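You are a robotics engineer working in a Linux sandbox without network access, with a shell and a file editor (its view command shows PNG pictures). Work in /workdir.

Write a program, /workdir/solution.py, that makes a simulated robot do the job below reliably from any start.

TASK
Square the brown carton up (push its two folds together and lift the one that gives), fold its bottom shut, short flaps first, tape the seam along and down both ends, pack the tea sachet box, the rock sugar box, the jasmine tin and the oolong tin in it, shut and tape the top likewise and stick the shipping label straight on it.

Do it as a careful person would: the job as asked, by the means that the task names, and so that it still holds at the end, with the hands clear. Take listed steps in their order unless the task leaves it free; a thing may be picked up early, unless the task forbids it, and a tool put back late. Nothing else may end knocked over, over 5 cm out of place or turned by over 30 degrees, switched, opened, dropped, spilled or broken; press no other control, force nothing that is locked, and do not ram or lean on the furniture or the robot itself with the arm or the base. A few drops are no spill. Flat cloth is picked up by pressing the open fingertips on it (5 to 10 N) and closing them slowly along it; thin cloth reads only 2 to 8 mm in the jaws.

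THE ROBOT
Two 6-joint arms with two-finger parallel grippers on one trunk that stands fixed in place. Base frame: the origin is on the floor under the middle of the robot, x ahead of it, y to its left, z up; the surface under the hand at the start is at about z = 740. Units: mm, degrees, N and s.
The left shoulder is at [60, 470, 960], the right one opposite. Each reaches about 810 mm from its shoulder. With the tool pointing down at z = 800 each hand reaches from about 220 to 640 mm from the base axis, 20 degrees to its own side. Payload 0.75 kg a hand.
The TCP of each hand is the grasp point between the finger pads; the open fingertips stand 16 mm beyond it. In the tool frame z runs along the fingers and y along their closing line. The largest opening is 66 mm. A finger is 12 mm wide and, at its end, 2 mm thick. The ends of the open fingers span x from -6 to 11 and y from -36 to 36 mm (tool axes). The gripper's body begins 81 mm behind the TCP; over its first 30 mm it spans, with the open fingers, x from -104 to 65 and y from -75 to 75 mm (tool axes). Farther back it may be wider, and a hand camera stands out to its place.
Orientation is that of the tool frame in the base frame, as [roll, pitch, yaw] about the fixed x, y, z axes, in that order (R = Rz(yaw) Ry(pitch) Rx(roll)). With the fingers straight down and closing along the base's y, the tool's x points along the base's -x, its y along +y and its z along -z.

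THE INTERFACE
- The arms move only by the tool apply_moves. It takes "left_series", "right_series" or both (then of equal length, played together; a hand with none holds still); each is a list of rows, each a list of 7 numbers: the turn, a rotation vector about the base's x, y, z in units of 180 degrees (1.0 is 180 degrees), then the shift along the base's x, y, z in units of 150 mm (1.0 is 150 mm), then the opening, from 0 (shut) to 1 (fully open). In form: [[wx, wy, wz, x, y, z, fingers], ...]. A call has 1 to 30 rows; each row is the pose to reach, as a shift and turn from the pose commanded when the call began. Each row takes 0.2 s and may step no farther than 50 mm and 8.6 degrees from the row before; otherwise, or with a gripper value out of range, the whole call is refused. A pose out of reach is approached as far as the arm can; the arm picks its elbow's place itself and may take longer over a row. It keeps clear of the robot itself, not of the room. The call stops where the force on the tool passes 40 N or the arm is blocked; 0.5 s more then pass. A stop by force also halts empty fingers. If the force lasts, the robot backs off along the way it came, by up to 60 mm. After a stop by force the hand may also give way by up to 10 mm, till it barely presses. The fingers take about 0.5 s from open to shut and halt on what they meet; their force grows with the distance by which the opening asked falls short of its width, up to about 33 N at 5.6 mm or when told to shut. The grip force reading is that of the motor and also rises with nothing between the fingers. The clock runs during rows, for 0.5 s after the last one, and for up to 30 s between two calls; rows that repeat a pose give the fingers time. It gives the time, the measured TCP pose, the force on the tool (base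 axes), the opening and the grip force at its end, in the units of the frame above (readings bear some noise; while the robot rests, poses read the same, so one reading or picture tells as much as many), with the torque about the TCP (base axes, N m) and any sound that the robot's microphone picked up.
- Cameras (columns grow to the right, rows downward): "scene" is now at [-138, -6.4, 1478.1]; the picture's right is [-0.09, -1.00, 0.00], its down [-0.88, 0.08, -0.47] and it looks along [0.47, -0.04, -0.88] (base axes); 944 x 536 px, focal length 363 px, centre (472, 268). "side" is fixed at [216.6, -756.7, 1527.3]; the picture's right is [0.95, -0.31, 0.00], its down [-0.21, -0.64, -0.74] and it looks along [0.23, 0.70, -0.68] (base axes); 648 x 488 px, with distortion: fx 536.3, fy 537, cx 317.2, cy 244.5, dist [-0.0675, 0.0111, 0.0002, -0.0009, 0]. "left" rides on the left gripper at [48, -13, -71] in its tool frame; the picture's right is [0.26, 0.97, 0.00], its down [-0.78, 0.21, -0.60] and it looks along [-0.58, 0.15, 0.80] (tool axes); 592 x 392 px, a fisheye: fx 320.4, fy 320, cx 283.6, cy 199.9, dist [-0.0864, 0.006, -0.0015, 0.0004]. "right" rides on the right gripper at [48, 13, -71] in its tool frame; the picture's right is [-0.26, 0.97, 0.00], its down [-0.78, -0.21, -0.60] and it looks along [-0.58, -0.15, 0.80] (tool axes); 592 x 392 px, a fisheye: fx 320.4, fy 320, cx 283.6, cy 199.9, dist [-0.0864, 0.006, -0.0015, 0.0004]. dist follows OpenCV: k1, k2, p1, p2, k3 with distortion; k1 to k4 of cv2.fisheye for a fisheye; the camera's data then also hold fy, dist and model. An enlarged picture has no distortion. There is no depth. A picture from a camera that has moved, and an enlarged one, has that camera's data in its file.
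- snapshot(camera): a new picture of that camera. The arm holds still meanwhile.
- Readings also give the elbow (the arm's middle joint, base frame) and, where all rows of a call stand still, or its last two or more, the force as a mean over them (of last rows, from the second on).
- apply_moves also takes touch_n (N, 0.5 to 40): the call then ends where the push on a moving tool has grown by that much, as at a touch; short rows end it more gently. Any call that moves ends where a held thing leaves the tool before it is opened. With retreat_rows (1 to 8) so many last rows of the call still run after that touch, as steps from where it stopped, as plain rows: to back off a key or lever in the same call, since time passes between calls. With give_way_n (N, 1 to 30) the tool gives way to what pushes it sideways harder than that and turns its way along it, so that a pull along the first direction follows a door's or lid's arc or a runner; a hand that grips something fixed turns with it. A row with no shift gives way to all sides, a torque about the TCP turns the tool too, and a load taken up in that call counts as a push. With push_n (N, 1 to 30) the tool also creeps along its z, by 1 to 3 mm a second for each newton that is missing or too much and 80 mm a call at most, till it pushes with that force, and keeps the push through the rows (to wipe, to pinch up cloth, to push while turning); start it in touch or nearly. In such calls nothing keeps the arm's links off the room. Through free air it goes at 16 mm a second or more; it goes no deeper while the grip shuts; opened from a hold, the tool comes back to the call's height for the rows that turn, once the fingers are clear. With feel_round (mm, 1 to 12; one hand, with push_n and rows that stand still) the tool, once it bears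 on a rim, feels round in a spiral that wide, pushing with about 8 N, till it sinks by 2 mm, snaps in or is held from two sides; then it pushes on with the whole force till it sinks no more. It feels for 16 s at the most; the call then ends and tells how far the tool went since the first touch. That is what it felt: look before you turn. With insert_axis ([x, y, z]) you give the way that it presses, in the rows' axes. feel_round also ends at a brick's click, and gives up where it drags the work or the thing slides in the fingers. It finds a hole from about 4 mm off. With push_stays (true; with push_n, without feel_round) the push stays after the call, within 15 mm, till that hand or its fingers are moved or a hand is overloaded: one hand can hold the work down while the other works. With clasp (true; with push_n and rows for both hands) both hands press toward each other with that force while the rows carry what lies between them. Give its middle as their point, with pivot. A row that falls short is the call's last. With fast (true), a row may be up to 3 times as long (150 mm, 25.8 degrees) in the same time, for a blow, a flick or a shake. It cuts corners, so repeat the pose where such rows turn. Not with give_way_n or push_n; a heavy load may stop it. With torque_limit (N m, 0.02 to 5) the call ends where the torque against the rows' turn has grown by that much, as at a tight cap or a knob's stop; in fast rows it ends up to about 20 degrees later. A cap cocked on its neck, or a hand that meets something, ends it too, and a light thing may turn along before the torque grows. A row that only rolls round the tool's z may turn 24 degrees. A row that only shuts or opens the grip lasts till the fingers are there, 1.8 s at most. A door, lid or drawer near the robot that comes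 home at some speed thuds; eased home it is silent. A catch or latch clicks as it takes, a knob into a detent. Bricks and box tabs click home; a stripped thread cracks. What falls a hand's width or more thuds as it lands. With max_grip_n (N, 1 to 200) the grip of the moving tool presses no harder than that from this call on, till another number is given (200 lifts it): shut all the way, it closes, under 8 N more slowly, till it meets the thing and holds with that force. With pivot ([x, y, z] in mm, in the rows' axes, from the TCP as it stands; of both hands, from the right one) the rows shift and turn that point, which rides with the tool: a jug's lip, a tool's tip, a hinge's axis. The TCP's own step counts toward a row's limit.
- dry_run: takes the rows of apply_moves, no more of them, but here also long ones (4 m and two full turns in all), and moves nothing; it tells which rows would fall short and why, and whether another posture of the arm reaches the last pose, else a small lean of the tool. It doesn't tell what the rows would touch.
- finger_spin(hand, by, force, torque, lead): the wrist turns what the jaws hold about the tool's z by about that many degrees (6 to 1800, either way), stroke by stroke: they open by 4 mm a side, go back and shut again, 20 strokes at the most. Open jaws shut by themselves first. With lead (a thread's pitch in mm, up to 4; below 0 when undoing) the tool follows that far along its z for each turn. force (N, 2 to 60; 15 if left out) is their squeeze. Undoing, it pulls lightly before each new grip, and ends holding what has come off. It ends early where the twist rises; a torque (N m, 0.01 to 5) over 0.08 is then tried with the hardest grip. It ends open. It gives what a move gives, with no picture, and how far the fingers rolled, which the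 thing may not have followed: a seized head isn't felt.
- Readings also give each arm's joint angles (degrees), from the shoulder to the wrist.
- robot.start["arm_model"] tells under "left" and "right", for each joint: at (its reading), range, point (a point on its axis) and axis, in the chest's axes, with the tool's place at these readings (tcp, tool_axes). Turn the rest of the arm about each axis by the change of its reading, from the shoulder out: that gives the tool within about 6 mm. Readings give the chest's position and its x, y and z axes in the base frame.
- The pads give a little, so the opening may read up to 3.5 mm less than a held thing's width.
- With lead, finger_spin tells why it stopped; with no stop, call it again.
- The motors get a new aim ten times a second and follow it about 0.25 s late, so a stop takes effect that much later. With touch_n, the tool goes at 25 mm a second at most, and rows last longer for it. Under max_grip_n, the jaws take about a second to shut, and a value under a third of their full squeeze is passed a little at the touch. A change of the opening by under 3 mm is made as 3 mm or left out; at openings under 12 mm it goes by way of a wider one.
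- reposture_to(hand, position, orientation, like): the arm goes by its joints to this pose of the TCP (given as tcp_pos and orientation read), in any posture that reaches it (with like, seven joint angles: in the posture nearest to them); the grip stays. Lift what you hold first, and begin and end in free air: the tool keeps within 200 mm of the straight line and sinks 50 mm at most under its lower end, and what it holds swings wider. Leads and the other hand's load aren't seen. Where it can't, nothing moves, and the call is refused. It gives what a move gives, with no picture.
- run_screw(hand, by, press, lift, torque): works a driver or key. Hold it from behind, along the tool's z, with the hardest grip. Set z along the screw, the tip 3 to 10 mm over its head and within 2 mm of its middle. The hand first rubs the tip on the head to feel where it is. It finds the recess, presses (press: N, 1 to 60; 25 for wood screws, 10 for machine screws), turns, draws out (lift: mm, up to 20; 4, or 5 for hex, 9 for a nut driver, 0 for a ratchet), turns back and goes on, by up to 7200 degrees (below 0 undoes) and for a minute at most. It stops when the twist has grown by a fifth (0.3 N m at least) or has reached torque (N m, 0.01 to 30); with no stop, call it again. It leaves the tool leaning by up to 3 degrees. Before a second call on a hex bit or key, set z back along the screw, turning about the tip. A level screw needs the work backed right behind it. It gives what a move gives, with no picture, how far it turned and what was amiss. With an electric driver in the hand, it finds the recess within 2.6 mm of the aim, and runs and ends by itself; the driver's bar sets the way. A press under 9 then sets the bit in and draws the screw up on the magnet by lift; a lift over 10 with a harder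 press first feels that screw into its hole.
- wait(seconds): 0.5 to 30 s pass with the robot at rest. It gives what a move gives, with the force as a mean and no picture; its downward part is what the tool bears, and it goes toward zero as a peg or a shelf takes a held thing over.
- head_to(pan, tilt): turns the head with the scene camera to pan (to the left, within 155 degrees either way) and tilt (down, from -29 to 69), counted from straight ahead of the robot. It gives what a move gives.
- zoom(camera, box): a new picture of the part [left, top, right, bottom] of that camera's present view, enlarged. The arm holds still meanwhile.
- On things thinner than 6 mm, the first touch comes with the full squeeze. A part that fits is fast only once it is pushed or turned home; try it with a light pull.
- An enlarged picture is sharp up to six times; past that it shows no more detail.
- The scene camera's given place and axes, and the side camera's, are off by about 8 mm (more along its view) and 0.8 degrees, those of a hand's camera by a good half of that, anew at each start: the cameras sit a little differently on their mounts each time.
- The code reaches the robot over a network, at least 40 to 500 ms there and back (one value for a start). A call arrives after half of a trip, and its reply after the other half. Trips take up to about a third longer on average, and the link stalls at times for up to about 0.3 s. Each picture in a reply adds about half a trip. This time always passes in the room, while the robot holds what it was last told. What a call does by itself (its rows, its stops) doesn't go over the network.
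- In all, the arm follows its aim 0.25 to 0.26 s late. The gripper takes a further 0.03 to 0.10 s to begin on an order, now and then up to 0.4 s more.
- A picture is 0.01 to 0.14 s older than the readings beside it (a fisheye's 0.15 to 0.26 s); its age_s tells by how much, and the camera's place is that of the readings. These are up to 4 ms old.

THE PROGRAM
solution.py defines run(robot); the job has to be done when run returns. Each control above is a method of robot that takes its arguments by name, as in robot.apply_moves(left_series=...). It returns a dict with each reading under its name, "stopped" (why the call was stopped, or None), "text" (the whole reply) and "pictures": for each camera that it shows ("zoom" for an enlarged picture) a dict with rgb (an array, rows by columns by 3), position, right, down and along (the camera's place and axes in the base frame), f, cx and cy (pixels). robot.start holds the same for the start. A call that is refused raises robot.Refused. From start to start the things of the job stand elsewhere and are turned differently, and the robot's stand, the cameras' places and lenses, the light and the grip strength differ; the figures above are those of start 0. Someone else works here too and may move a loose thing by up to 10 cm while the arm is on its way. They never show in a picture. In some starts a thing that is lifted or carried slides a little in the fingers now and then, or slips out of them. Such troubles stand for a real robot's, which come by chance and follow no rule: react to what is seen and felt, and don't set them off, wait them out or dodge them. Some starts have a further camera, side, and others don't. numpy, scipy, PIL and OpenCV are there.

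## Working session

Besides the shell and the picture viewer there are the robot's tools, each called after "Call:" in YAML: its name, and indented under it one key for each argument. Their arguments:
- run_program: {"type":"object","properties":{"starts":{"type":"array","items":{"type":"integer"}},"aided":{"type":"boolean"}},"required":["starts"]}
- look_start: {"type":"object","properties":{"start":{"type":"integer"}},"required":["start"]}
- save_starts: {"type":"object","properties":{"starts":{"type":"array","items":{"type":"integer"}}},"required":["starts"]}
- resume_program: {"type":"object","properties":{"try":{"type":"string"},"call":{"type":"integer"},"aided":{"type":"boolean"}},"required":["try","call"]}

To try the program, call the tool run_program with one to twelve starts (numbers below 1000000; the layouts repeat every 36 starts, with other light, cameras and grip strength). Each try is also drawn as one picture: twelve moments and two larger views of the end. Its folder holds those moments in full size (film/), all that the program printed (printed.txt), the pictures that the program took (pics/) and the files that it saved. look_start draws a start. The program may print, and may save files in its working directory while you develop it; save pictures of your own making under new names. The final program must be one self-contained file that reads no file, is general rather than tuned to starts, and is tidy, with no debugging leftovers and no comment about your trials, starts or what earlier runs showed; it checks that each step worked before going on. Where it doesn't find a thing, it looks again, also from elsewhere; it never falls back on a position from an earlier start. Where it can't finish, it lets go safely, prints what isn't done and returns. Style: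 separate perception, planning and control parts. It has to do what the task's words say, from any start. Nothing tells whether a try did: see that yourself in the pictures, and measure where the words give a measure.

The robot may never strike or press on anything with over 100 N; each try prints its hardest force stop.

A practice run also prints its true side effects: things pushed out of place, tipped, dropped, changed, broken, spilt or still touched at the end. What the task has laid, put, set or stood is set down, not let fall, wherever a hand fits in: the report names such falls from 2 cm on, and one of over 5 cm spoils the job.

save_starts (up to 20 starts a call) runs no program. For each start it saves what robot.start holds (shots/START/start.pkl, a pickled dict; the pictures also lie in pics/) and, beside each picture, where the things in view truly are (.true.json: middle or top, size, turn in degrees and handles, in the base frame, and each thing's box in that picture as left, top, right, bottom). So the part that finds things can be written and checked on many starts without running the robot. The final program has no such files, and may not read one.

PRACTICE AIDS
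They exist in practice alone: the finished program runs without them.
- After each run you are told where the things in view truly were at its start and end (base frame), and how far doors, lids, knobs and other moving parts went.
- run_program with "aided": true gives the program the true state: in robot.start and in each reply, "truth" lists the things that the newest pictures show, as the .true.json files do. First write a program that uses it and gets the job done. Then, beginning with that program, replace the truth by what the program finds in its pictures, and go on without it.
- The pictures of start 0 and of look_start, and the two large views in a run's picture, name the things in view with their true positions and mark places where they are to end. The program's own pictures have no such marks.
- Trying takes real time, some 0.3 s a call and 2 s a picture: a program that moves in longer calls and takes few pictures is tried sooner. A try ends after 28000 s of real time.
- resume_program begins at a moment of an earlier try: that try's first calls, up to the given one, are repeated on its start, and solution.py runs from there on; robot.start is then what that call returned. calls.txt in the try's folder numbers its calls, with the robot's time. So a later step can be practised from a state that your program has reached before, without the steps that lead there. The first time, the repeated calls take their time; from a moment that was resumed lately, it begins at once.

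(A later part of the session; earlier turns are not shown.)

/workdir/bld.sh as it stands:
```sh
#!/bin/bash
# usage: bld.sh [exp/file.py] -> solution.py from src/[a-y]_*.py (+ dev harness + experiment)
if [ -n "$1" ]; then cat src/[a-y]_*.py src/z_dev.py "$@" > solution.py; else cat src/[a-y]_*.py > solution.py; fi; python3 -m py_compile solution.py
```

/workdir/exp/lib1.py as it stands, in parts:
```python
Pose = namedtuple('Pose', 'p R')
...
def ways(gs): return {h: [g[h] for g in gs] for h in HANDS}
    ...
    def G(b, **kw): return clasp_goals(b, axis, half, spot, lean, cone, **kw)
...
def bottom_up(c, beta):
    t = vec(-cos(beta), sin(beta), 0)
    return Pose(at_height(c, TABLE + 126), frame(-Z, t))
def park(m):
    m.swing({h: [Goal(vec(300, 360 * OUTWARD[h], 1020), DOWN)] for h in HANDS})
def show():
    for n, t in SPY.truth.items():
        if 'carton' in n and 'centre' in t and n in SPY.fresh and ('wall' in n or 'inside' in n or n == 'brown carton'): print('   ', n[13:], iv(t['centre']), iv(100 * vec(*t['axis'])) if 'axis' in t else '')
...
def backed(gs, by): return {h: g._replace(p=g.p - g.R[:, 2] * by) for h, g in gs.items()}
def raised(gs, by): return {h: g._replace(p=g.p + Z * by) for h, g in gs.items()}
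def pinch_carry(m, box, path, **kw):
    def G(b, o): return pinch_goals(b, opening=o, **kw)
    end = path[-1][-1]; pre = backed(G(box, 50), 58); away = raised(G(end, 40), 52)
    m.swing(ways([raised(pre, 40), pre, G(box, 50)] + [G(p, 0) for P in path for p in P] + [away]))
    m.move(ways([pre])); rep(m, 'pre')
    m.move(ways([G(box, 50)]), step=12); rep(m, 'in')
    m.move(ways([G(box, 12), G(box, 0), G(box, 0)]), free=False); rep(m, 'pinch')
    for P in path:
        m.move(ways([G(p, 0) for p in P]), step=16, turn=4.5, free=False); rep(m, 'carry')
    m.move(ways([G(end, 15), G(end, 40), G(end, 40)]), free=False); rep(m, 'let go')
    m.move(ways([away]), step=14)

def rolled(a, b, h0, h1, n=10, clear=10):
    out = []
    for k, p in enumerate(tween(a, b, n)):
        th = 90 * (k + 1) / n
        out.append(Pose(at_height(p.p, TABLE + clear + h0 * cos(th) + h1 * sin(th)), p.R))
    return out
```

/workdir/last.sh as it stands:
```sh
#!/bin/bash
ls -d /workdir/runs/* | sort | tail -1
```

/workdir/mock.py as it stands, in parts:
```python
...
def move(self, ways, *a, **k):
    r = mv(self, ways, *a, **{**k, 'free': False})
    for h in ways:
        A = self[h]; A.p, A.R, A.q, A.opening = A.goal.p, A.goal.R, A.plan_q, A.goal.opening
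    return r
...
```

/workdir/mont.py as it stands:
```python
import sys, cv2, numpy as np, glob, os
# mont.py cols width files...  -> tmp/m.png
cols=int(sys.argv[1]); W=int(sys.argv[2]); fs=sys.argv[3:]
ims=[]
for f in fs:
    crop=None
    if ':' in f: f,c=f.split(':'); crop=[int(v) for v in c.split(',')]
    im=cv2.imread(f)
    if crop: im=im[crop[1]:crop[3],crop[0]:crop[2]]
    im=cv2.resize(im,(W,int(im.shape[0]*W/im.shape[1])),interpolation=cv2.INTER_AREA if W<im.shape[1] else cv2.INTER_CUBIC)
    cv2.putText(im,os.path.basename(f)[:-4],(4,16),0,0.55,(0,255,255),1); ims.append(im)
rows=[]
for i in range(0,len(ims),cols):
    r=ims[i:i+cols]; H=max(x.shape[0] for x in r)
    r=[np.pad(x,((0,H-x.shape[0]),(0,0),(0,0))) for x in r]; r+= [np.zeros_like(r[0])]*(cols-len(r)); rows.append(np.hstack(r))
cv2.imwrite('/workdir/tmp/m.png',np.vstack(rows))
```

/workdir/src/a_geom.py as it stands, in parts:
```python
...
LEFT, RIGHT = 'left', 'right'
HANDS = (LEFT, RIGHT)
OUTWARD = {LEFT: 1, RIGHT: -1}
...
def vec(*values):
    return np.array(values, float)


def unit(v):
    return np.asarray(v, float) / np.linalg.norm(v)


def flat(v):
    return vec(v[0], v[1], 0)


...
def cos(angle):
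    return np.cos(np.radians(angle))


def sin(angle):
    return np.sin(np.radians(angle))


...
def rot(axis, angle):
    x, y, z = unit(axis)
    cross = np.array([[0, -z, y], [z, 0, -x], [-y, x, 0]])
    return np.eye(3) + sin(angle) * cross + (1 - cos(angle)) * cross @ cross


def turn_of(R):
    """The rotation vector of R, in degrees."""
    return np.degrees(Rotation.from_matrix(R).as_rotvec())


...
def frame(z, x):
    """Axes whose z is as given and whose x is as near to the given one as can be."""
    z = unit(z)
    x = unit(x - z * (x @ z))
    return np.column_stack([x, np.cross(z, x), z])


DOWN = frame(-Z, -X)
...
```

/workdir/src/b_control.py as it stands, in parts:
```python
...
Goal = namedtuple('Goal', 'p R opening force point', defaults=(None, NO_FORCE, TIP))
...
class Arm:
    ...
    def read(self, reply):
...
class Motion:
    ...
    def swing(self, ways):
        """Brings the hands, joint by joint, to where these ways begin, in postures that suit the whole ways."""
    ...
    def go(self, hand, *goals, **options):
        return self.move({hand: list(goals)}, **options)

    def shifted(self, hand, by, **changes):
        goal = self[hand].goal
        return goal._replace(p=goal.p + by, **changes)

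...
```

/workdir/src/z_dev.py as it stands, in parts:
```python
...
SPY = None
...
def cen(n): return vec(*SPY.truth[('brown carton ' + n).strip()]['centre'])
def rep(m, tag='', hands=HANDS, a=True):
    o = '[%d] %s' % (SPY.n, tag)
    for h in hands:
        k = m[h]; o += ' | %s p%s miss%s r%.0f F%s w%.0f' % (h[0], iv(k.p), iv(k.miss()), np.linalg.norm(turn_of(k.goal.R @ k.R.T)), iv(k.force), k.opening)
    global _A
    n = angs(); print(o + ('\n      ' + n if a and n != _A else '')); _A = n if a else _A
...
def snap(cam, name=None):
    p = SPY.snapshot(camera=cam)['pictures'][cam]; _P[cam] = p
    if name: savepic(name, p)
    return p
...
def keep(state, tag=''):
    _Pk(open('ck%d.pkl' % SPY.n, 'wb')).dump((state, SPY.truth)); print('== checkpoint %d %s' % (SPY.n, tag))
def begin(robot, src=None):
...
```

Call:
resume_program:
  try: "038_start31"
  call: 77
  aided: true

```text
start 31: the program ran to its end; ended at 145 s after 19 calls; force stops 0; side effects: none; picture: runs/042_start31/film.png
truly, at the start (base frame, mm): brown carton middle [386.0, -51.0, 742.0], turned -97.0 degrees; tea sachet box middle [402.0, 186.0, 761.0], turned 145.0 degrees; brown carton inside top [342.0, -46.0, 818.0], turned -97.0 degrees; rock sugar box middle [474.0, 331.0, 758.0], turned 97.0 degrees; jasmine tin middle [388.0, 337.0, 761.0], turned 116.0 degrees; oolong tin middle [539.0, 159.0, 761.0], turned 124.0 degrees; shipping label middle [653.0, -323.0, 815.0], turned -103.0 degrees; brown carton back bottom flap middle [280.0, -189.0, 751.0], turned to 0.0 degrees (shut 90.0, open 0.0); brown carton back wall middle [368.0, -200.0, 751.0], turned to 178.0 degrees (shut 90.0, open 0.0); brown carton front bottom flap middle [298.0, -40.0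, 742.0], turned to 0.0 degrees (shut 90.0, open 0.0); brown carton left bottom flap middle [306.0, -6.0, 748.0], turned to 0.0 degrees (shut 90.0, open 0.0); brown carton left wall middle [390.0, -16.0, 748.0], turned to 2.0 degrees (shut 90.0, open 0.0); brown carton back top flap middle [456.0, -211.0, 751.0], turned to 0.0 degrees (shut 90.0, open 0.0); brown carton front top flap middle [474.0, -62.0, 742.0], turned to 0.0 degrees (shut 90.0, open 0.0); brown carton left top flap middle [475.0, -26.0, 748.0], turned to 0.0 degrees (shut 90.0, open 0.0); red tape gun middle [429.0, -392.0, 769.0], turned -9.0 degrees
truly, at the end (base frame, mm): brown carton middle [426.0, -125.0, 742.0], turned -137.0 degrees; tea sachet box middle [402.0, 186.0, 761.0], turned 145.0 degrees; rock sugar box middle [474.0, 331.0, 758.0], turned 97.0 degrees; jasmine tin middle [388.0, 337.0, 761.0], turned 116.0 degrees; oolong tin middle [539.0, 159.0, 761.0], turned 124.0 degrees; shipping label middle [653.0, -323.0, 815.0], turned -103.0 degrees; brown carton right top flap middle [394.0, -272.0, 817.0], turned to 0.2 degrees (shut 90.0, open 0.0); brown carton right wall middle [336.0, -211.0, 817.0], turned to 80.4 degrees (shut 90.0, open 0.0); brown carton back top flap middle [469.0, -207.0, 893.0], turned to 0.1 degrees (shut 90.0, open 0.0); brown carton back wall middle [408.0, -142.0, 893.0], turned to 99.6 degrees (shut 90.0, open 0.0); brown carton right bottom flap middle [278.0, -148.0, 817.0], turned to 1.5 degrees (shut 90.0, open 0.0); red tape gun middle [431.0, -411.0, 769.0], turned -11.0 degrees; brown carton back bottom flap middle [347.0, -78.0, 892.0], turned to 1.5 degrees (shut 90.0, open 0.0); brown carton front top flap middle [487.0, -189.0, 743.0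], turned to 1.1 degrees (shut 90.0, open 0.0); brown carton left top flap middle [557.0, -118.0, 818.0], turned to 0.1 degrees (shut 90.0, open 0.0); brown carton front bottom flap middle [365.0, -61.0, 742.0], turned to 0.8 degrees (shut 90.0, open 0.0)
truly, parts that move: brown carton back bottom flap turns from 90 (shut) to 0 (open) degrees: 0 at the start, 0 to 1.7 on the way, 1.5 at the end; brown carton back wall turns from 90 (shut) to 0 (open) degrees: 178 at the start, 88.8 to 178 on the way, 99.6 at the end; brown carton front bottom flap turns from 90 (shut) to 0 (open) degrees: 0 at the start, 0 to 2.8 on the way, 0.8 at the end; brown carton left bottom flap turns from 90 (shut) to 0 (open) degrees: 0 at the start, 0 to 4 on the way, 1 at the end; brown carton left wall turns from 90 (shut) to 0 (open) degrees: 2 at the start, 2 to 91.2 on the way, 80.4 at the end; brown carton back top flap turns from 90 (shut) to 0 (open) degrees: 0 at the start, 0 to 0.1 on the way, 0.1 at the end; brown carton front top flap turns from 90 (shut) to 0 (open) degrees: 0 at the start, 0 to 1.1 on the way, 1.1 at the end; brown carton left top flap turns from 90 (shut) to 0 (open) degrees: 0 at the start, 0 to 0.1 on the way, 0.1 at the end
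```

```bash
cd /workdir && cat $(./last.sh)/log.txt
```

```text
[83] pre | l p(236,-26,861) miss(-1,-1,0) r0 F(-0,-1,0) w50 | r p(232,-247,860) miss(-0,1,1) r1 F(-1,0,1) w50
      BBF:2 BTF:0 BW:101 FBF:1 FTF:1 LBF:1 LW:79 RBF:1 RTF:0 RW:79 (423,-136,742) y-130 t0
   !! [84] right hand out of reach, approached as far as the arm can: row 4 (row 4: the arm would meet the robot's body; short by 11.0 mm and 0.0 degrees)
[84] in | l p(272,-29,834) miss(9,1,-7) r0 F(-0,4,0) w50 | r p(259,-248,839) miss(19,1,-13) r0 F(-2,-1,2) w50
   !! [85] right hand out of reach, approached as far as the arm can: row 1 (row 1: the arm would meet the robot's body; short by 23.0 mm and 0.0 degrees)
[85] pinch | l p(282,-28,827) miss(0,0,-1) r0 F(-0,3,1) w12 | r p(259,-248,839) miss(19,0,-12) r0 F(-2,-1,1) w12
[86] carry | l p(281,51,837) miss(1,1,1) r0 F(0,-4,-2) w0 | r p(258,-170,851) miss(20,2,-13) r1 F(0,-3,1) w0
      BBF:2 BTF:0 BW:100 FBF:1 FTF:1 LBF:1 LW:80 RBF:1 RTF:0 RW:80 (424,-131,742) y-133 t0
[88] carry | l p(327,111,973) miss(1,-1,0) r1 F(-4,4,-1) w0 | r p(308,-111,986) miss(20,1,-13) r0 F(-4,-4,-1) w0
      BBF:2 BTF:0 BW:100 FBF:1 LBF:1 LTF:0 LW:80 RBF:2 RTF:0 RW:80 (426,-125,742) y-137 t0
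[89] carry | l p(328,112,961) miss(0,-1,1) r0 F(0,-1,2) w0 | r p(309,-111,974) miss(19,1,-12) r0 F(0,0,1) w0
[90] let go | l p(328,112,958) miss(-0,-2,4) r0 F(-2,2,1) w40 | r p(310,-112,972) miss(18,2,-10) r0 F(-2,-2,0) w40
[96] parked | l p(301,360,1020) miss(-1,-1,-0) r0 F(2,-2,1) w40 | r p(300,-360,1020) miss(-0,0,0) r1 F(4,1,2) w40
      BBF:2 BTF:0 BW:100 FBF:1 FTF:1 LTF:0 RBF:2 RTF:0 RW:80 (426,-125,742) y-137 t0
     (426,-125,742) 
    back wall (408,-142,893) (-69,73,0)
    right wall (336,-211,817) (-69,73,0)
== checkpoint 96 
```

```bash
cd /workdir
python3 - <<'EOF'
s = open('exp/lib1.py').read()
s = s.replace("    m.swing(ways([raised(pre, 40), pre, G(box, 50)] + [G(p, 0) for P in path for p in P] + [away]))\n", "    m.move(ways([raised(pre, 130), raised(pre, 40)]))\n")
s = s.replace("m.swing({h: [Goal(vec(300, 360 * OUTWARD[h], 1020), DOWN)] for h in HANDS})", "m.move({h: [Goal(vec(300, 360 * OUTWARD[h], 1020), DOWN)] for h in HANDS})")
s += '''
def tube():
    l, r = cen('left wall'), cen('right wall'); u = unit(flat(l - r))
    return Pose((l + r) / 2, frame(np.cross(u, Z), u))
'''
open('exp/lib1.py', 'w').write(s)
EOF
cat > exp/f3.py <<'EOF'
def run(robot):
    m = begin(robot, (38, 77)); snap('scene')
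    m.go(LEFT, m.shifted(LEFT, Z * 80), Goal(vec(300, 250, 1020), DOWN, 50))
    R = rot(X, 25) @ DOWN; R = frame(R[:, 2], -Y)
    m.go(RIGHT, Goal(vec(376, -290, 985), R, 60), Goal(vec(376, -275, 790), R, 60)); m.go(RIGHT, Goal(vec(376, -275, 770), R, 60), Goal(vec(376, -165, 770), R, 60), step=12)
    m.go(RIGHT, Goal(vec(376, -200, 790), R, 60), Goal(vec(376, -220, 1000), R, 60)); snap('scene'); rep(m, 'shoved')
    box = tube()
    end = bottom_up(vec(320, 0, 0), 90)
    a = Pose(vec(377, -30, 830), box.R)
    pinch_carry(m, box, [[Pose(box.p + Z * 12, box.R), a], rolled(a, end, 78, 126), [Pose(end.p - Z * 1, end.R)]], a=37, yp=8)
    snap('side', 'a0'); m.move({h: [m.shifted(h, Y * OUTWARD[h] * 120)] for h in HANDS}); park(m); snap('scene', 'a1'); rep(m, 'parked'); show(); keep(m)
EOF
./bld.sh exp/lib1.py exp/f3.py && python3 mock.py 31 2>&1 | tail -3
```

```text
== checkpoint 97 
mock ok: calls 20 rows 142
```

Call:
resume_program:
  try: "038_start31"
  call: 77
  aided: true

```text
start 31: the program ran to its end; ended at 134 s after 20 calls; force stops 1, the hardest at 47 N; side effects: none; picture: runs/043_start31/film.png
truly, at the start (base frame, mm): brown carton middle [386.0, -51.0, 742.0], turned -97.0 degrees; tea sachet box middle [402.0, 186.0, 761.0], turned 145.0 degrees; brown carton inside top [342.0, -46.0, 818.0], turned -97.0 degrees; rock sugar box middle [474.0, 331.0, 758.0], turned 97.0 degrees; jasmine tin middle [388.0, 337.0, 761.0], turned 116.0 degrees; oolong tin middle [539.0, 159.0, 761.0], turned 124.0 degrees; shipping label middle [653.0, -323.0, 815.0], turned -103.0 degrees; brown carton back bottom flap middle [280.0, -189.0, 751.0], turned to 0.0 degrees (shut 90.0, open 0.0); brown carton back wall middle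 [368.0, -200.0, 751.0], turned to 178.0 degrees (shut 90.0, open 0.0); brown carton front bottom flap middle [298.0, -40.0, 742.0], turned to 0.0 degrees (shut 90.0, open 0.0); brown carton left bottom flap middle [306.0, -6.0, 748.0], turned to 0.0 degrees (shut 90.0, open 0.0); brown carton left wall middle [390.0, -16.0, 748.0], turned to 2.0 degrees (shut 90.0, open 0.0); brown carton back top flap middle [456.0, -211.0, 751.0], turned to 0.0 degrees (shut 90.0, open 0.0); brown carton front top flap middle [474.0, -62.0, 742.0], turned to 0.0 degrees (shut 90.0, open 0.0); brown carton left top flap middle [475.0, -26.0, 748.0], turned to 0.0 degrees (shut 90.0, open 0.0); red tape gun middle [429.0, -392.0, 769.0], turned -9.0 degrees
truly, at the end (base frame, mm): brown carton middle [388.0, -46.0, 742.0], turned -84.0 degrees; tea sachet box middle [402.0, 186.0, 761.0], turned 145.0 degrees; brown carton inside top [344.0, -51.0, 818.0], turned -84.0 degrees; rock sugar box middle [474.0, 331.0, 758.0], turned 97.0 degrees; jasmine tin middle [388.0, 337.0, 761.0], turned 116.0 degrees; oolong tin middle [539.0, 159.0, 761.0], turned 124.0 degrees; shipping label middle [653.0, -323.0, 815.0], turned -103.0 degrees; brown carton right bottom flap middle [319.0, -187.0, 815.0], turned to 0.3 degrees (shut 90.0, open 0.0); brown carton right wall middle [403.0, -178.0, 815.0], turned to 74.0 degrees (shut 90.0, open 0.0); brown carton back bottom flap middle [305.0, -97.0, 890.0], turned to -1.1 degrees (shut 90.0, open 0.0); red tape gun middle [431.0, -411.0, 769.0], turned -11.0 degrees; brown carton back wall middle [393.0, -87.0, 890.0], turned to 106.0 degrees (shut 90.0, open 0.0); brown carton right top flap middle [488.0, -168.0, 815.0], turned to 0.2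 degrees (shut 90.0, open 0.0); brown carton back top flap middle [481.0, -77.0, 890.0], turned to 0.0 degrees (shut 90.0, open 0.0); brown carton left wall middle [378.0, 45.0, 816.0], turned to 74.0 degrees (shut 90.0, open 0.0); brown carton left bottom flap middle [294.0, 35.0, 816.0], turned to 0.0 degrees (shut 90.0, open 0.0)
truly, parts that move: brown carton back bottom flap turns from 90 (shut) to 0 (open) degrees: 0 at the start, -1.1 to 2.4 on the way, -1.1 at the end; brown carton back wall turns from 90 (shut) to 0 (open) degrees: 178 at the start, 86.8 to 178 on the way, 106 at the end; brown carton front bottom flap turns from 90 (shut) to 0 (open) degrees: 0 at the start, 0 to 5.5 on the way, 0.8 at the end; brown carton left bottom flap turns from 90 (shut) to 0 (open) degrees: 0 at the start, -0.1 to 0 on the way, 0 at the end; brown carton left wall turns from 90 (shut) to 0 (open) degrees: 2 at the start, 2 to 93.2 on the way, 74 at the end; brown carton back top flap turns from 90 (shut) to 0 (open) degrees: 0 at the start, 0 to 0 on the way, 0 at the end; brown carton front top flap turns from 90 (shut) to 0 (open) degrees: 0 at the start, 0 to 0.1 on the way, 0.1 at the end; brown carton left top flap turns from 90 (shut) to 0 (open) degrees: 0 at the start, 0 to 0 on the way, 0 at the end
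```

```bash
cd /workdir && cat $(./last.sh)/log.txt
```

```text
[83] shoved | l p(298,252,1019) miss(2,-2,1) r0 F(2,-1,-0) w51 | r p(375,-220,997) miss(1,-1,3) r0 F(-0,1,-2) w60
      BBF:0 BTF:0 BW:94 LBF:0 LW:86 RBF:0 RTF:0 RW:86 (375,-42,742) y-89 t0
[85] pre | l p(230,45,887) miss(-1,15,-26) r5 F(-2,-5,22) w50 | r p(233,-162,860) miss(1,1,1) r1 F(-1,-0,2) w51
      BBF:2 BW:107 FBF:6 LBF:-0 LTF:0 LW:73 RBF:0 RTF:0 RW:73 (376,-41,747) y-88 t5
   !! [86] left hand out of reach, approached as far as the arm can: row 1 (row 1: the arm would meet the robot's body; short by 13.0 mm and 2.0 degrees)
[86] in | l p(230,43,886) miss(45,18,-60) r5 F(-6,-5,35) w51 | r p(243,-161,855) miss(37,1,-28) r0 F(-0,-2,2) w51
      BBF:2 BW:108 FBF:6 LBF:-0 LTF:0 LW:72 RBF:0 RTF:0 RW:72 (376,-41,747) y-88 t5
   !! [87] left hand out of reach, approached as far as the arm can: row 1 (row 1: the arm would meet the robot's body; short by 39.0 mm and 3.0 degrees)
   !! [87] STOP stopped in row 2 (left hand): the force on the tool passed its limit at 47 N (the readings are from after the stop); the commanded pose is now the mea
[87] pinch | l p(231,40,889) miss(0,0,0) r0 F(0,-1,4) w40 | r p(245,-162,848) miss(0,0,0) r0 F(0,2,-3) w31
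      BBF:2 BW:107 FBF:5 LBF:0 LTF:0 LW:73 RBF:0 RTF:0 RW:73 (376,-41,747) y-88 t5
   !! [88] left hand out of reach, approached as far as the arm can: row 2 (row 2: the arm would meet the robot's body; short by 6.0 mm and 1.0 degrees)
[88] carry | l p(263,59,838) miss(14,18,-0) r0 F(-0,0,1) w0 | r p(273,-159,841) miss(10,17,-3) r1 F(-0,-2,2) w0
      BBF:2 BW:107 FBF:1 LBF:0 LTF:0 LW:73 RBF:0 RTF:0 RW:73 (375,-42,742) y-88 t0
[90] carry | l p(313,97,958) miss(15,13,15) r3 F(-4,4,-1) w0 | r p(320,-126,975) miss(8,16,-2) r2 F(-4,-3,-1) w0
      BBF:-1 BTF:0 BW:106 LBF:0 LTF:0 LW:74 RBF:0 RTF:0 RW:74 (388,-46,742) y-84 t0
[91] carry | l p(314,97,946) miss(14,13,16) r3 F(0,-1,2) w0 | r p(321,-126,964) miss(7,16,-2) r1 F(1,1,2) w0
[92] let go | l p(314,98,942) miss(14,11,20) r3 F(-2,2,-0) w40 | r p(321,-126,962) miss(7,16,-0) r2 F(1,0,1) w40
[97] parked | l p(300,360,1020) miss(0,0,-0) r1 F(3,-1,1) w40 | r p(300,-360,1019) miss(-0,-0,1) r1 F(3,2,2) w40
      BBF:-1 BTF:0 BW:106 LBF:0 LW:74 RBF:0 RTF:0 RW:74 (388,-46,742) y-84 t0
     (388,-46,742) 
    back wall (393,-87,890) (-99,-11,0)
    left wall (378,45,816) (-99,-11,0)
    right wall (403,-178,815) (-99,-11,0)
== checkpoint 97 
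```

```bash
cd /workdir && ls runs/043_start31/film && cat runs/043_start31/calls.txt | sed -n '80,92p' | cut -c1-150; python3 mont.py 2 1400 $(ls runs/043_start31/film/*.png | sed -n '6,9p')
```

```text
00_95s.png
01_95s.png
02_95s.png
03_100s.png
04_106s.png
05_109s.png
06_109s.png
07_115s.png
08_124s.png
09_132s.png
10_134s.png
11_134s.png
80 102.9 s apply_moves
81 106.0 s apply_moves
82 108.6 s apply_moves
83 108.8 s snapshot
84 113.7 s apply_moves
85 115.3 s apply_moves
86 116.2 s apply_moves
87 117.0 s apply_moves
88 118.1 s apply_moves
89 123.8 s apply_moves
90 125.7 s apply_moves
91 126.5 s apply_moves
92 128.1 s apply_moves
```

View /workdir/tmp/m.png

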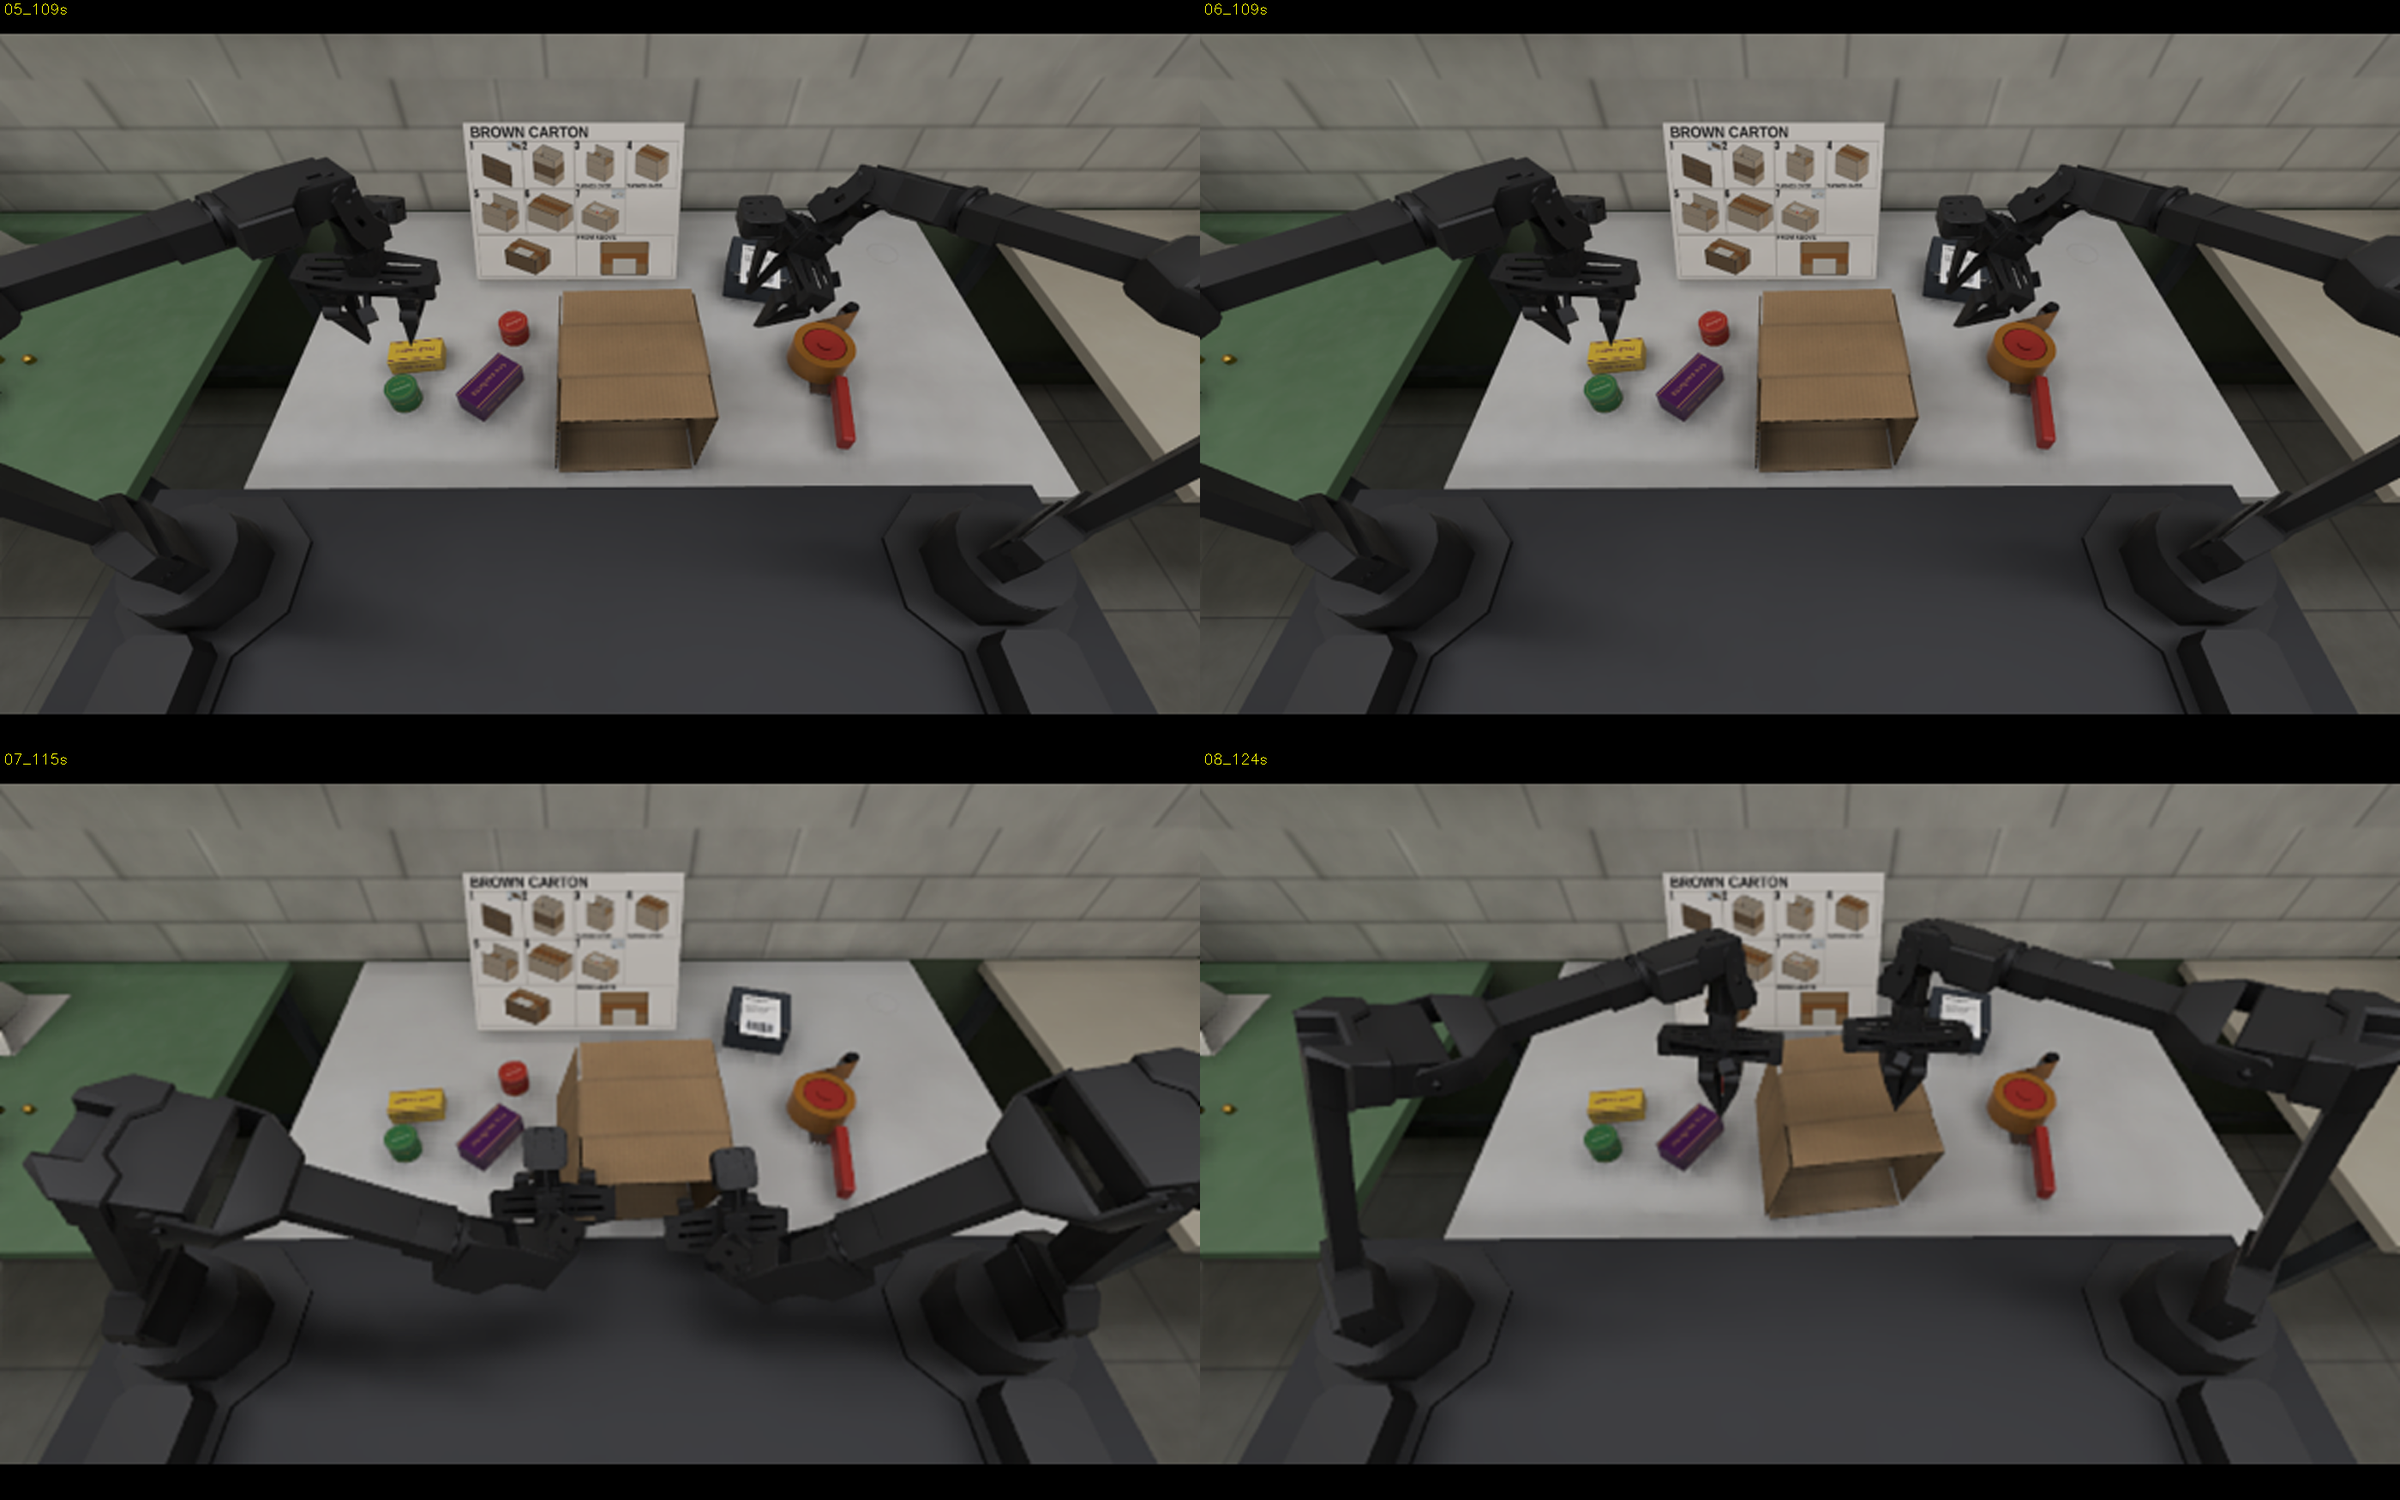

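```bash
cd /workdir && cat > exp/f4.py <<'EOF'
import re
def run(robot):
    m = begin(robot, (38, 77))
    def dry(h, poses):
        p0, R0 = m[h].sent
        rows = [[*(turn_of(R @ R0.T) / 180), *((p - p0) / 150), 0.6] for p, R in poses]
        return SPY.r.dry_run(**{h + '_series': rows})['text']
    first = True
    for h in HANDS:
        for a in (35, 45, 55):
            R = frame(X * cos(a) - Z * sin(a), -Z)
            for y in (50, 110, 200):
                out = []
                for x in (200, 230, 260, 290):
                    zs = list(range(1000, 900, -50)) + list(range(900, 769, -5))
                    t = dry(h, [(vec(x, y * OUTWARD[h], z), R) for z in zs])
                    if first: print(t[:900]); first = False
                    k = re.search(r'rows? (\d+)', t)
                    out.append('%d:%s%s' % (x, zs[int(k.group(1)) - 1] if k else '-', 'B' if 'body' in t else ''))
                print(h, a, y, out)
EOF
./bld.sh exp/lib1.py exp/f4.py
```

```text
(no output)
```

Call:
resume_program:
  try: "038_start31"
  call: 77

```text
start 31: the program ran to its end; ended at 105 s after 72 calls; force stops 0; side effects: none; picture: runs/044_start31/film.png
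truly, at the start (base frame, mm): brown carton middle [386.0, -51.0, 742.0], turned -97.0 degrees; tea sachet box middle [402.0, 186.0, 761.0], turned 145.0 degrees; brown carton inside top [342.0, -46.0, 818.0], turned -97.0 degrees; rock sugar box middle [474.0, 331.0, 758.0], turned 97.0 degrees; jasmine tin middle [388.0, 337.0, 761.0], turned 116.0 degrees; oolong tin middle [539.0, 159.0, 761.0], turned 124.0 degrees; shipping label middle [653.0, -323.0, 815.0], turned -103.0 degrees; brown carton back bottom flap middle [280.0, -189.0, 751.0], turned to 0.0 degrees (shut 90.0, open 0.0); brown carton back wall middle [368.0, -200.0, 751.0], turned to 178.0 degrees (shut 90.0, open 0.0); brown carton front bottom flap middle [298.0, -40.0, 742.0], turned to 0.0 degrees (shut 90.0, open 0.0); brown carton left bottom flap middle [306.0, -6.0, 748.0], turned to 0.0 degrees (shut 90.0, open 0.0); brown carton left wall middle [390.0, -16.0, 748.0], turned to 2.0 degrees (shut 90.0, open 0.0); brown carton back top flap middle [456.0, -211.0, 751.0], turned to 0.0 degrees (shut 90.0, open 0.0); brown carton front top flap middle [474.0, -62.0, 742.0], turned to 0.0 degrees (shut 90.0, open 0.0); brown carton left top flap middle [475.0, -26.0, 748.0], turned to 0.0 degrees (shut 90.0, open 0.0); red tape gun middle [429.0, -392.0, 769.0], turned -9.0 degrees
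truly, at the end (base frame, mm): brown carton middle [377.0, -134.0, 742.0], turned -91.0 degrees; tea sachet box middle [402.0, 186.0, 761.0], turned 145.0 degrees; brown carton inside top [333.0, -133.0, 818.0], turned -91.0 degrees; rock sugar box middle [474.0, 331.0, 758.0], turned 97.0 degrees; jasmine tin middle [388.0, 337.0, 761.0], turned 116.0 degrees; oolong tin middle [539.0, 159.0, 761.0], turned 124.0 degrees; shipping label middle [653.0, -323.0, 815.0], turned -103.0 degrees; brown carton left wall middle [379.0, -28.0, 819.0], turned to 85.6 degrees (shut 90.0, open 0.0); brown carton left top flap middle [464.0, -29.0, 819.0], turned to 0.0 degrees (shut 90.0, open 0.0); brown carton left bottom flap middle [294.0, -26.0, 819.0], turned to 0.0 degrees (shut 90.0, open 0.0); brown carton back wall middle [377.0, -145.0, 895.0], turned to 94.4 degrees (shut 90.0, open 0.0); brown carton right wall middle [375.0, -251.0, 818.0], turned to 85.6 degrees (shut 90.0, open 0.0); brown carton back top flap middle [466.0, -147.0, 895.0], turned to 0.0 degrees (shut 90.0, open 0.0); brown carton back bottom flap middle [288.0, -143.0, 895.0], turned to 0.0 degrees (shut 90.0, open 0.0); brown carton right top flap middle [460.0, -253.0, 818.0], turned to 0.2 degrees (shut 90.0, open 0.0); brown carton right bottom flap middle [290.0, -249.0, 818.0], turned to 0.2 degrees (shut 90.0, open 0.0)
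truly, parts that move: brown carton back bottom flap turns from 90 (shut) to 0 (open) degrees: 0 at the start, 0 to 0 on the way, 0 at the end; brown carton back wall turns from 90 (shut) to 0 (open) degrees: 178 at the start, 94.4 to 178 on the way, 94.4 at the end; brown carton front bottom flap turns from 90 (shut) to 0 (open) degrees: 0 at the start, 0 to 0 on the way, 0 at the end; brown carton left bottom flap turns from 90 (shut) to 0 (open) degrees: 0 at the start, 0 to 0 on the way, 0 at the end; brown carton left wall turns from 90 (shut) to 0 (open) degrees: 2 at the start, 2 to 85.6 on the way, 85.6 at the end; brown carton back top flap turns from 90 (shut) to 0 (open) degrees: 0 at the start, 0 to 0 on the way, 0 at the end; brown carton front top flap turns from 90 (shut) to 0 (open) degrees: 0 at the start, 0 to 0 on the way, 0 at the end; brown carton left top flap turns from 90 (shut) to 0 (open) degrees: 0 at the start, 0 to 0 on the way, 0 at the end
```

```bash
cd /workdir && cat $(./last.sh)/log.txt
```

```text
left hand would fall short: row 15, 16, 17, 18, 19, 20, 21, 22, 23, 24, 25, 26, 27, 28, 29 (row 15: the arm would meet the robot's body; short by 4.0 mm and 0.0 degrees; no clear posture reaches the last pose from here)
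left 35 50 ['200:840B', '230:840B', '260:840B', '290:785B']
left 35 110 ['200:840B', '230:840B', '260:840B', '290:785B']
left 35 200 ['200:840B', '230:840B', '260:840B', '290:790B']
left 45 50 ['200:830B', '230:825B', '260:825B', '290:-']
left 45 110 ['200:830B', '230:825B', '260:825B', '290:-']
left 45 200 ['200:830B', '230:825B', '260:825B', '290:-']
left 55 50 ['200:825B', '230:810B', '260:810B', '290:-']
left 55 110 ['200:825B', '230:810B', '260:810B', '290:-']
left 55 200 ['200:825B', '230:810B', '260:810B', '290:-']
right 35 50 ['200:840B', '230:840B', '260:840B', '290:785B']
right 35 110 ['200:840B', '230:840B', '260:840B', '290:790B']
right 35 200 ['200:840B', '230:840B', '260:840B', '290:790B']
right 45 50 ['200:830B', '230:825B', '260:825B', '290:-']
right 45 110 ['200:830B', '230:825B', '260:825B', '290:-']
right 45 200 ['200:830B', '230:825B', '260:825B', '290:-']
right 55 50 ['200:825B', '230:810B', '260:810B', '290:-']
right 55 110 ['200:825B', '230:810B', '260:810B', '290:-']
right 55 200 ['200:825B', '230:810B', '260:810B', '290:-']
```

```bash
cd /workdir
python3 - <<'EOF'
s = open('exp/lib1.py').read()
s = s.replace("pre = backed(G(box, 50), 58); away = raised(G(end, 40), 52)", "pre = G(Pose(box.p - box.R[:, 2] * 68 + Z * 8, box.R), 50); away = raised(G(end, 40), 48)")
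s = s.replace("raised(pre, 130), raised(pre, 40)", "raised(pre, 130), raised(pre, 70)")
open('exp/lib1.py', 'w').write(s)
s = open('exp/f3.py').read()
s = s.replace("vec(320, 0, 0)", "vec(290, 0, 0)").replace("a=37, yp=8", "a=44, yp=20, d=22")
open('exp/f3.py', 'w').write(s)
EOF
./bld.sh exp/lib1.py exp/f3.py && python3 mock.py 31 -v 2>&1 | tail -9
```

```text
  mock in ('l', array([ 82.,  43.,  80., -54.,  62., 109.])) ('r', array([ 73.,   9., 146., -80.,  45., 144.]))
  mock pinch ('l', array([ 82.,  43.,  80., -54.,  62., 109.])) ('r', array([ 73.,   9., 146., -80.,  45., 144.]))
  mock carry ('l', array([ 79.,  26., 110., -62.,  53., 122.])) ('r', array([ 78.,  19., 122., -65.,  51., 128.]))
  mock carry ('l', array([ 43.,  38.,  59.,  31., 115.,  48.])) ('r', array([ 43.,  38.,  59.,  31., 115.,  48.]))
  mock carry ('l', array([ 43.,  38.,  60.,  31., 113.,  47.])) ('r', array([ 43.,  38.,  60.,  31., 113.,  47.]))
  mock let go ('l', array([ 43.,  38.,  60.,  31., 113.,  47.])) ('r', array([ 43.,  38.,  60.,  31., 113.,  47.]))
  mock parked ('l', array([ 25., -17., 116.,   0.,  81.,  25.])) ('r', array([ 25., -17., 116.,   0.,  81.,  25.]))
== checkpoint 97 
mock ok: calls 20 rows 143
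```

Call:
resume_program:
  try: "038_start31"
  call: 77
  aided: true

```text
start 31: the program ran to its end; ended at 136 s after 20 calls; force stops 0; side effects: none; picture: runs/045_start31/film.png
truly, at the start (base frame, mm): brown carton middle [386.0, -51.0, 742.0], turned -97.0 degrees; tea sachet box middle [402.0, 186.0, 761.0], turned 145.0 degrees; brown carton inside top [342.0, -46.0, 818.0], turned -97.0 degrees; rock sugar box middle [474.0, 331.0, 758.0], turned 97.0 degrees; jasmine tin middle [388.0, 337.0, 761.0], turned 116.0 degrees; oolong tin middle [539.0, 159.0, 761.0], turned 124.0 degrees; shipping label middle [653.0, -323.0, 815.0], turned -103.0 degrees; brown carton back bottom flap middle [280.0, -189.0, 751.0], turned to 0.0 degrees (shut 90.0, open 0.0); brown carton back wall middle [368.0, -200.0, 751.0], turned to 178.0 degrees (shut 90.0, open 0.0); brown carton front bottom flap middle [298.0, -40.0, 742.0], turned to 0.0 degrees (shut 90.0, open 0.0); brown carton left bottom flap middle [306.0, -6.0, 748.0], turned to 0.0 degrees (shut 90.0, open 0.0); brown carton left wall middle [390.0, -16.0, 748.0], turned to 2.0 degrees (shut 90.0, open 0.0); brown carton back top flap middle [456.0, -211.0, 751.0], turned to 0.0 degrees (shut 90.0, open 0.0); brown carton front top flap middle [474.0, -62.0, 742.0], turned to 0.0 degrees (shut 90.0, open 0.0); brown carton left top flap middle [475.0, -26.0, 748.0], turned to 0.0 degrees (shut 90.0, open 0.0); red tape gun middle [429.0, -392.0, 769.0], turned -9.0 degrees
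truly, at the end (base frame, mm): brown carton middle [221.0, 12.0, 866.0], turned -90.0 degrees; tea sachet box middle [402.0, 186.0, 761.0], turned 145.0 degrees; brown carton inside top [298.0, 11.0, 911.0], turned -90.0 degrees; rock sugar box middle [474.0, 331.0, 758.0], turned 97.0 degrees; jasmine tin middle [388.0, 337.0, 761.0], turned 116.0 degrees; oolong tin middle [539.0, 159.0, 761.0], turned 124.0 degrees; shipping label middle [653.0, -323.0, 815.0], turned -103.0 degrees; brown carton left bottom flap middle [299.0, 120.0, 951.0], turned to 1.3 degrees (shut 90.0, open 0.0); brown carton right bottom flap middle [297.0, -104.0, 951.0], turned to -1.3 degrees (shut 90.0, open 0.0); brown carton left wall middle [299.0, 120.0, 866.0], turned to 88.1 degrees (shut 90.0, open 0.0); brown carton right wall middle [297.0, -103.0, 866.0], turned to 88.1 degrees (shut 90.0, open 0.0); red tape gun middle [431.0, -411.0, 769.0], turned -11.0 degrees; brown carton left top flap middle [299.0, 120.0, 782.0], turned to 0.0 degrees (shut 90.0, open 0.0); brown carton right top flap middle [297.0, -103.0, 782.0], turned to 0.2 degrees (shut 90.0, open 0.0); brown carton front bottom flap middle [222.0, 12.0, 955.0], turned to 1.1 degrees (shut 90.0, open 0.0); brown carton back bottom flap middle [375.0, 5.0, 955.0], turned to -0.5 degrees (shut 90.0, open 0.0)
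truly, parts that move: brown carton back bottom flap turns from 90 (shut) to 0 (open) degrees: 0 at the start, -0.5 to 0 on the way, -0.5 at the end; brown carton back wall turns from 90 (shut) to 0 (open) degrees: 178 at the start, 87.4 to 178 on the way, 91.9 at the end; brown carton front bottom flap turns from 90 (shut) to 0 (open) degrees: 0 at the start, 0 to 1.1 on the way, 1.1 at the end; brown carton left bottom flap turns from 90 (shut) to 0 (open) degrees: 0 at the start, 0 to 8.8 on the way, 1.3 at the end; brown carton left wall turns from 90 (shut) to 0 (open) degrees: 2 at the start, 2 to 92.6 on the way, 88.1 at the end; brown carton back top flap turns from 90 (shut) to 0 (open) degrees: 0 at the start, 0 to 0 on the way, 0 at the end; brown carton front top flap turns from 90 (shut) to 0 (open) degrees: 0 at the start, 0 to 0.1 on the way, 0.1 at the end; brown carton left top flap turns from 90 (shut) to 0 (open) degrees: 0 at the start, 0 to 0 on the way, 0 at the end
```

```bash
cd /workdir && cat $(./last.sh)/log.txt
```

```text
[83] shoved | l p(298,252,1019) miss(2,-2,1) r0 F(2,-2,-0) w51 | r p(374,-219,997) miss(2,-1,3) r0 F(0,1,-1) w60
      BBF:0 BTF:0 BW:94 LBF:0 LW:86 RBF:0 RTF:0 RW:86 (374,-43,742) y-89 t0
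[85] pre | l p(200,58,847) miss(1,0,-0) r0 F(-1,-1,1) w51 | r p(206,-163,847) miss(0,1,-0) r0 F(0,-0,2) w51
      BBF:0 BW:94 FBF:0 LBF:0 LTF:0 LW:86 RBF:0 RTF:0 RW:86 (374,-43,742) y-89 t0
[86] in | l p(270,60,838) miss(-1,-1,1) r0 F(-1,3,0) w51 | r p(274,-161,837) miss(-0,0,1) r1 F(-1,-3,1) w51
      BBF:0 BW:101 FBF:0 LBF:0 LTF:0 LW:79 RBF:0 RTF:0 RW:79 (390,-38,742) y-96 t0
[87] pinch | l p(270,60,838) miss(-1,-1,0) r0 F(1,-1,0) w2 | r p(276,-163,837) miss(-2,2,1) r2 F(1,1,2) w3
      BBF:0 BW:93 FBF:1 LBF:9 LTF:0 LW:87 RBF:-7 RTF:0 RW:87 (392,-41,743) y-96 t1
[88] carry | l p(272,78,848) miss(-0,-1,2) r0 F(-1,-3,-2) w2 | r p(278,-146,849) miss(-2,4,1) r2 F(1,-5,1) w2
      BBF:0 BW:93 FBF:1 LBF:8 LTF:0 LW:87 RBF:-7 RTF:0 RW:87 (394,-24,754) y-96 t1
[90] carry | l p(310,109,980) miss(-0,1,-1) r0 F(-4,3,-2) w2 | r p(312,-110,986) miss(-2,0,-7) r1 F(-2,-3,6) w2
      BBF:0 BW:91 FBF:1 LBF:2 LTF:0 LW:89 RBF:-1 RTF:0 RW:89 (215,10,864) y-90 t89
[91] carry | l p(309,109,979) miss(1,1,-11) r1 F(4,-2,22) w2 | r p(310,-110,986) miss(0,-0,-18) r1 F(1,1,25) w2
      BBF:0 BW:91 FBF:1 LBF:1 LTF:0 LW:89 RBF:-1 RTF:0 RW:89 (213,10,863) y-90 t89
[92] let go | l p(312,111,966) miss(-2,-1,2) r0 F(1,-1,1) w40 | r p(310,-110,986) miss(0,-1,-18) r1 F(-1,-1,0) w40
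      BBF:-0 BW:92 FBF:1 LBF:1 LTF:0 LW:88 RBF:-1 RTF:0 RW:88 (221,12,866) y-90 t90
[97] parked | l p(299,360,1021) miss(1,0,-1) r0 F(2,-2,2) w40 | r p(300,-360,1021) miss(0,-0,-1) r0 F(2,1,2) w40
      BBF:-0 FBF:1 LBF:1 LTF:0 LW:88 RBF:-1 RTF:0 RW:88 (221,12,866) y-90 t90
     (221,12,866) 
    left wall (299,120,866) (0,0,100)
    right wall (297,-103,866) (0,0,100)
== checkpoint 97 
```

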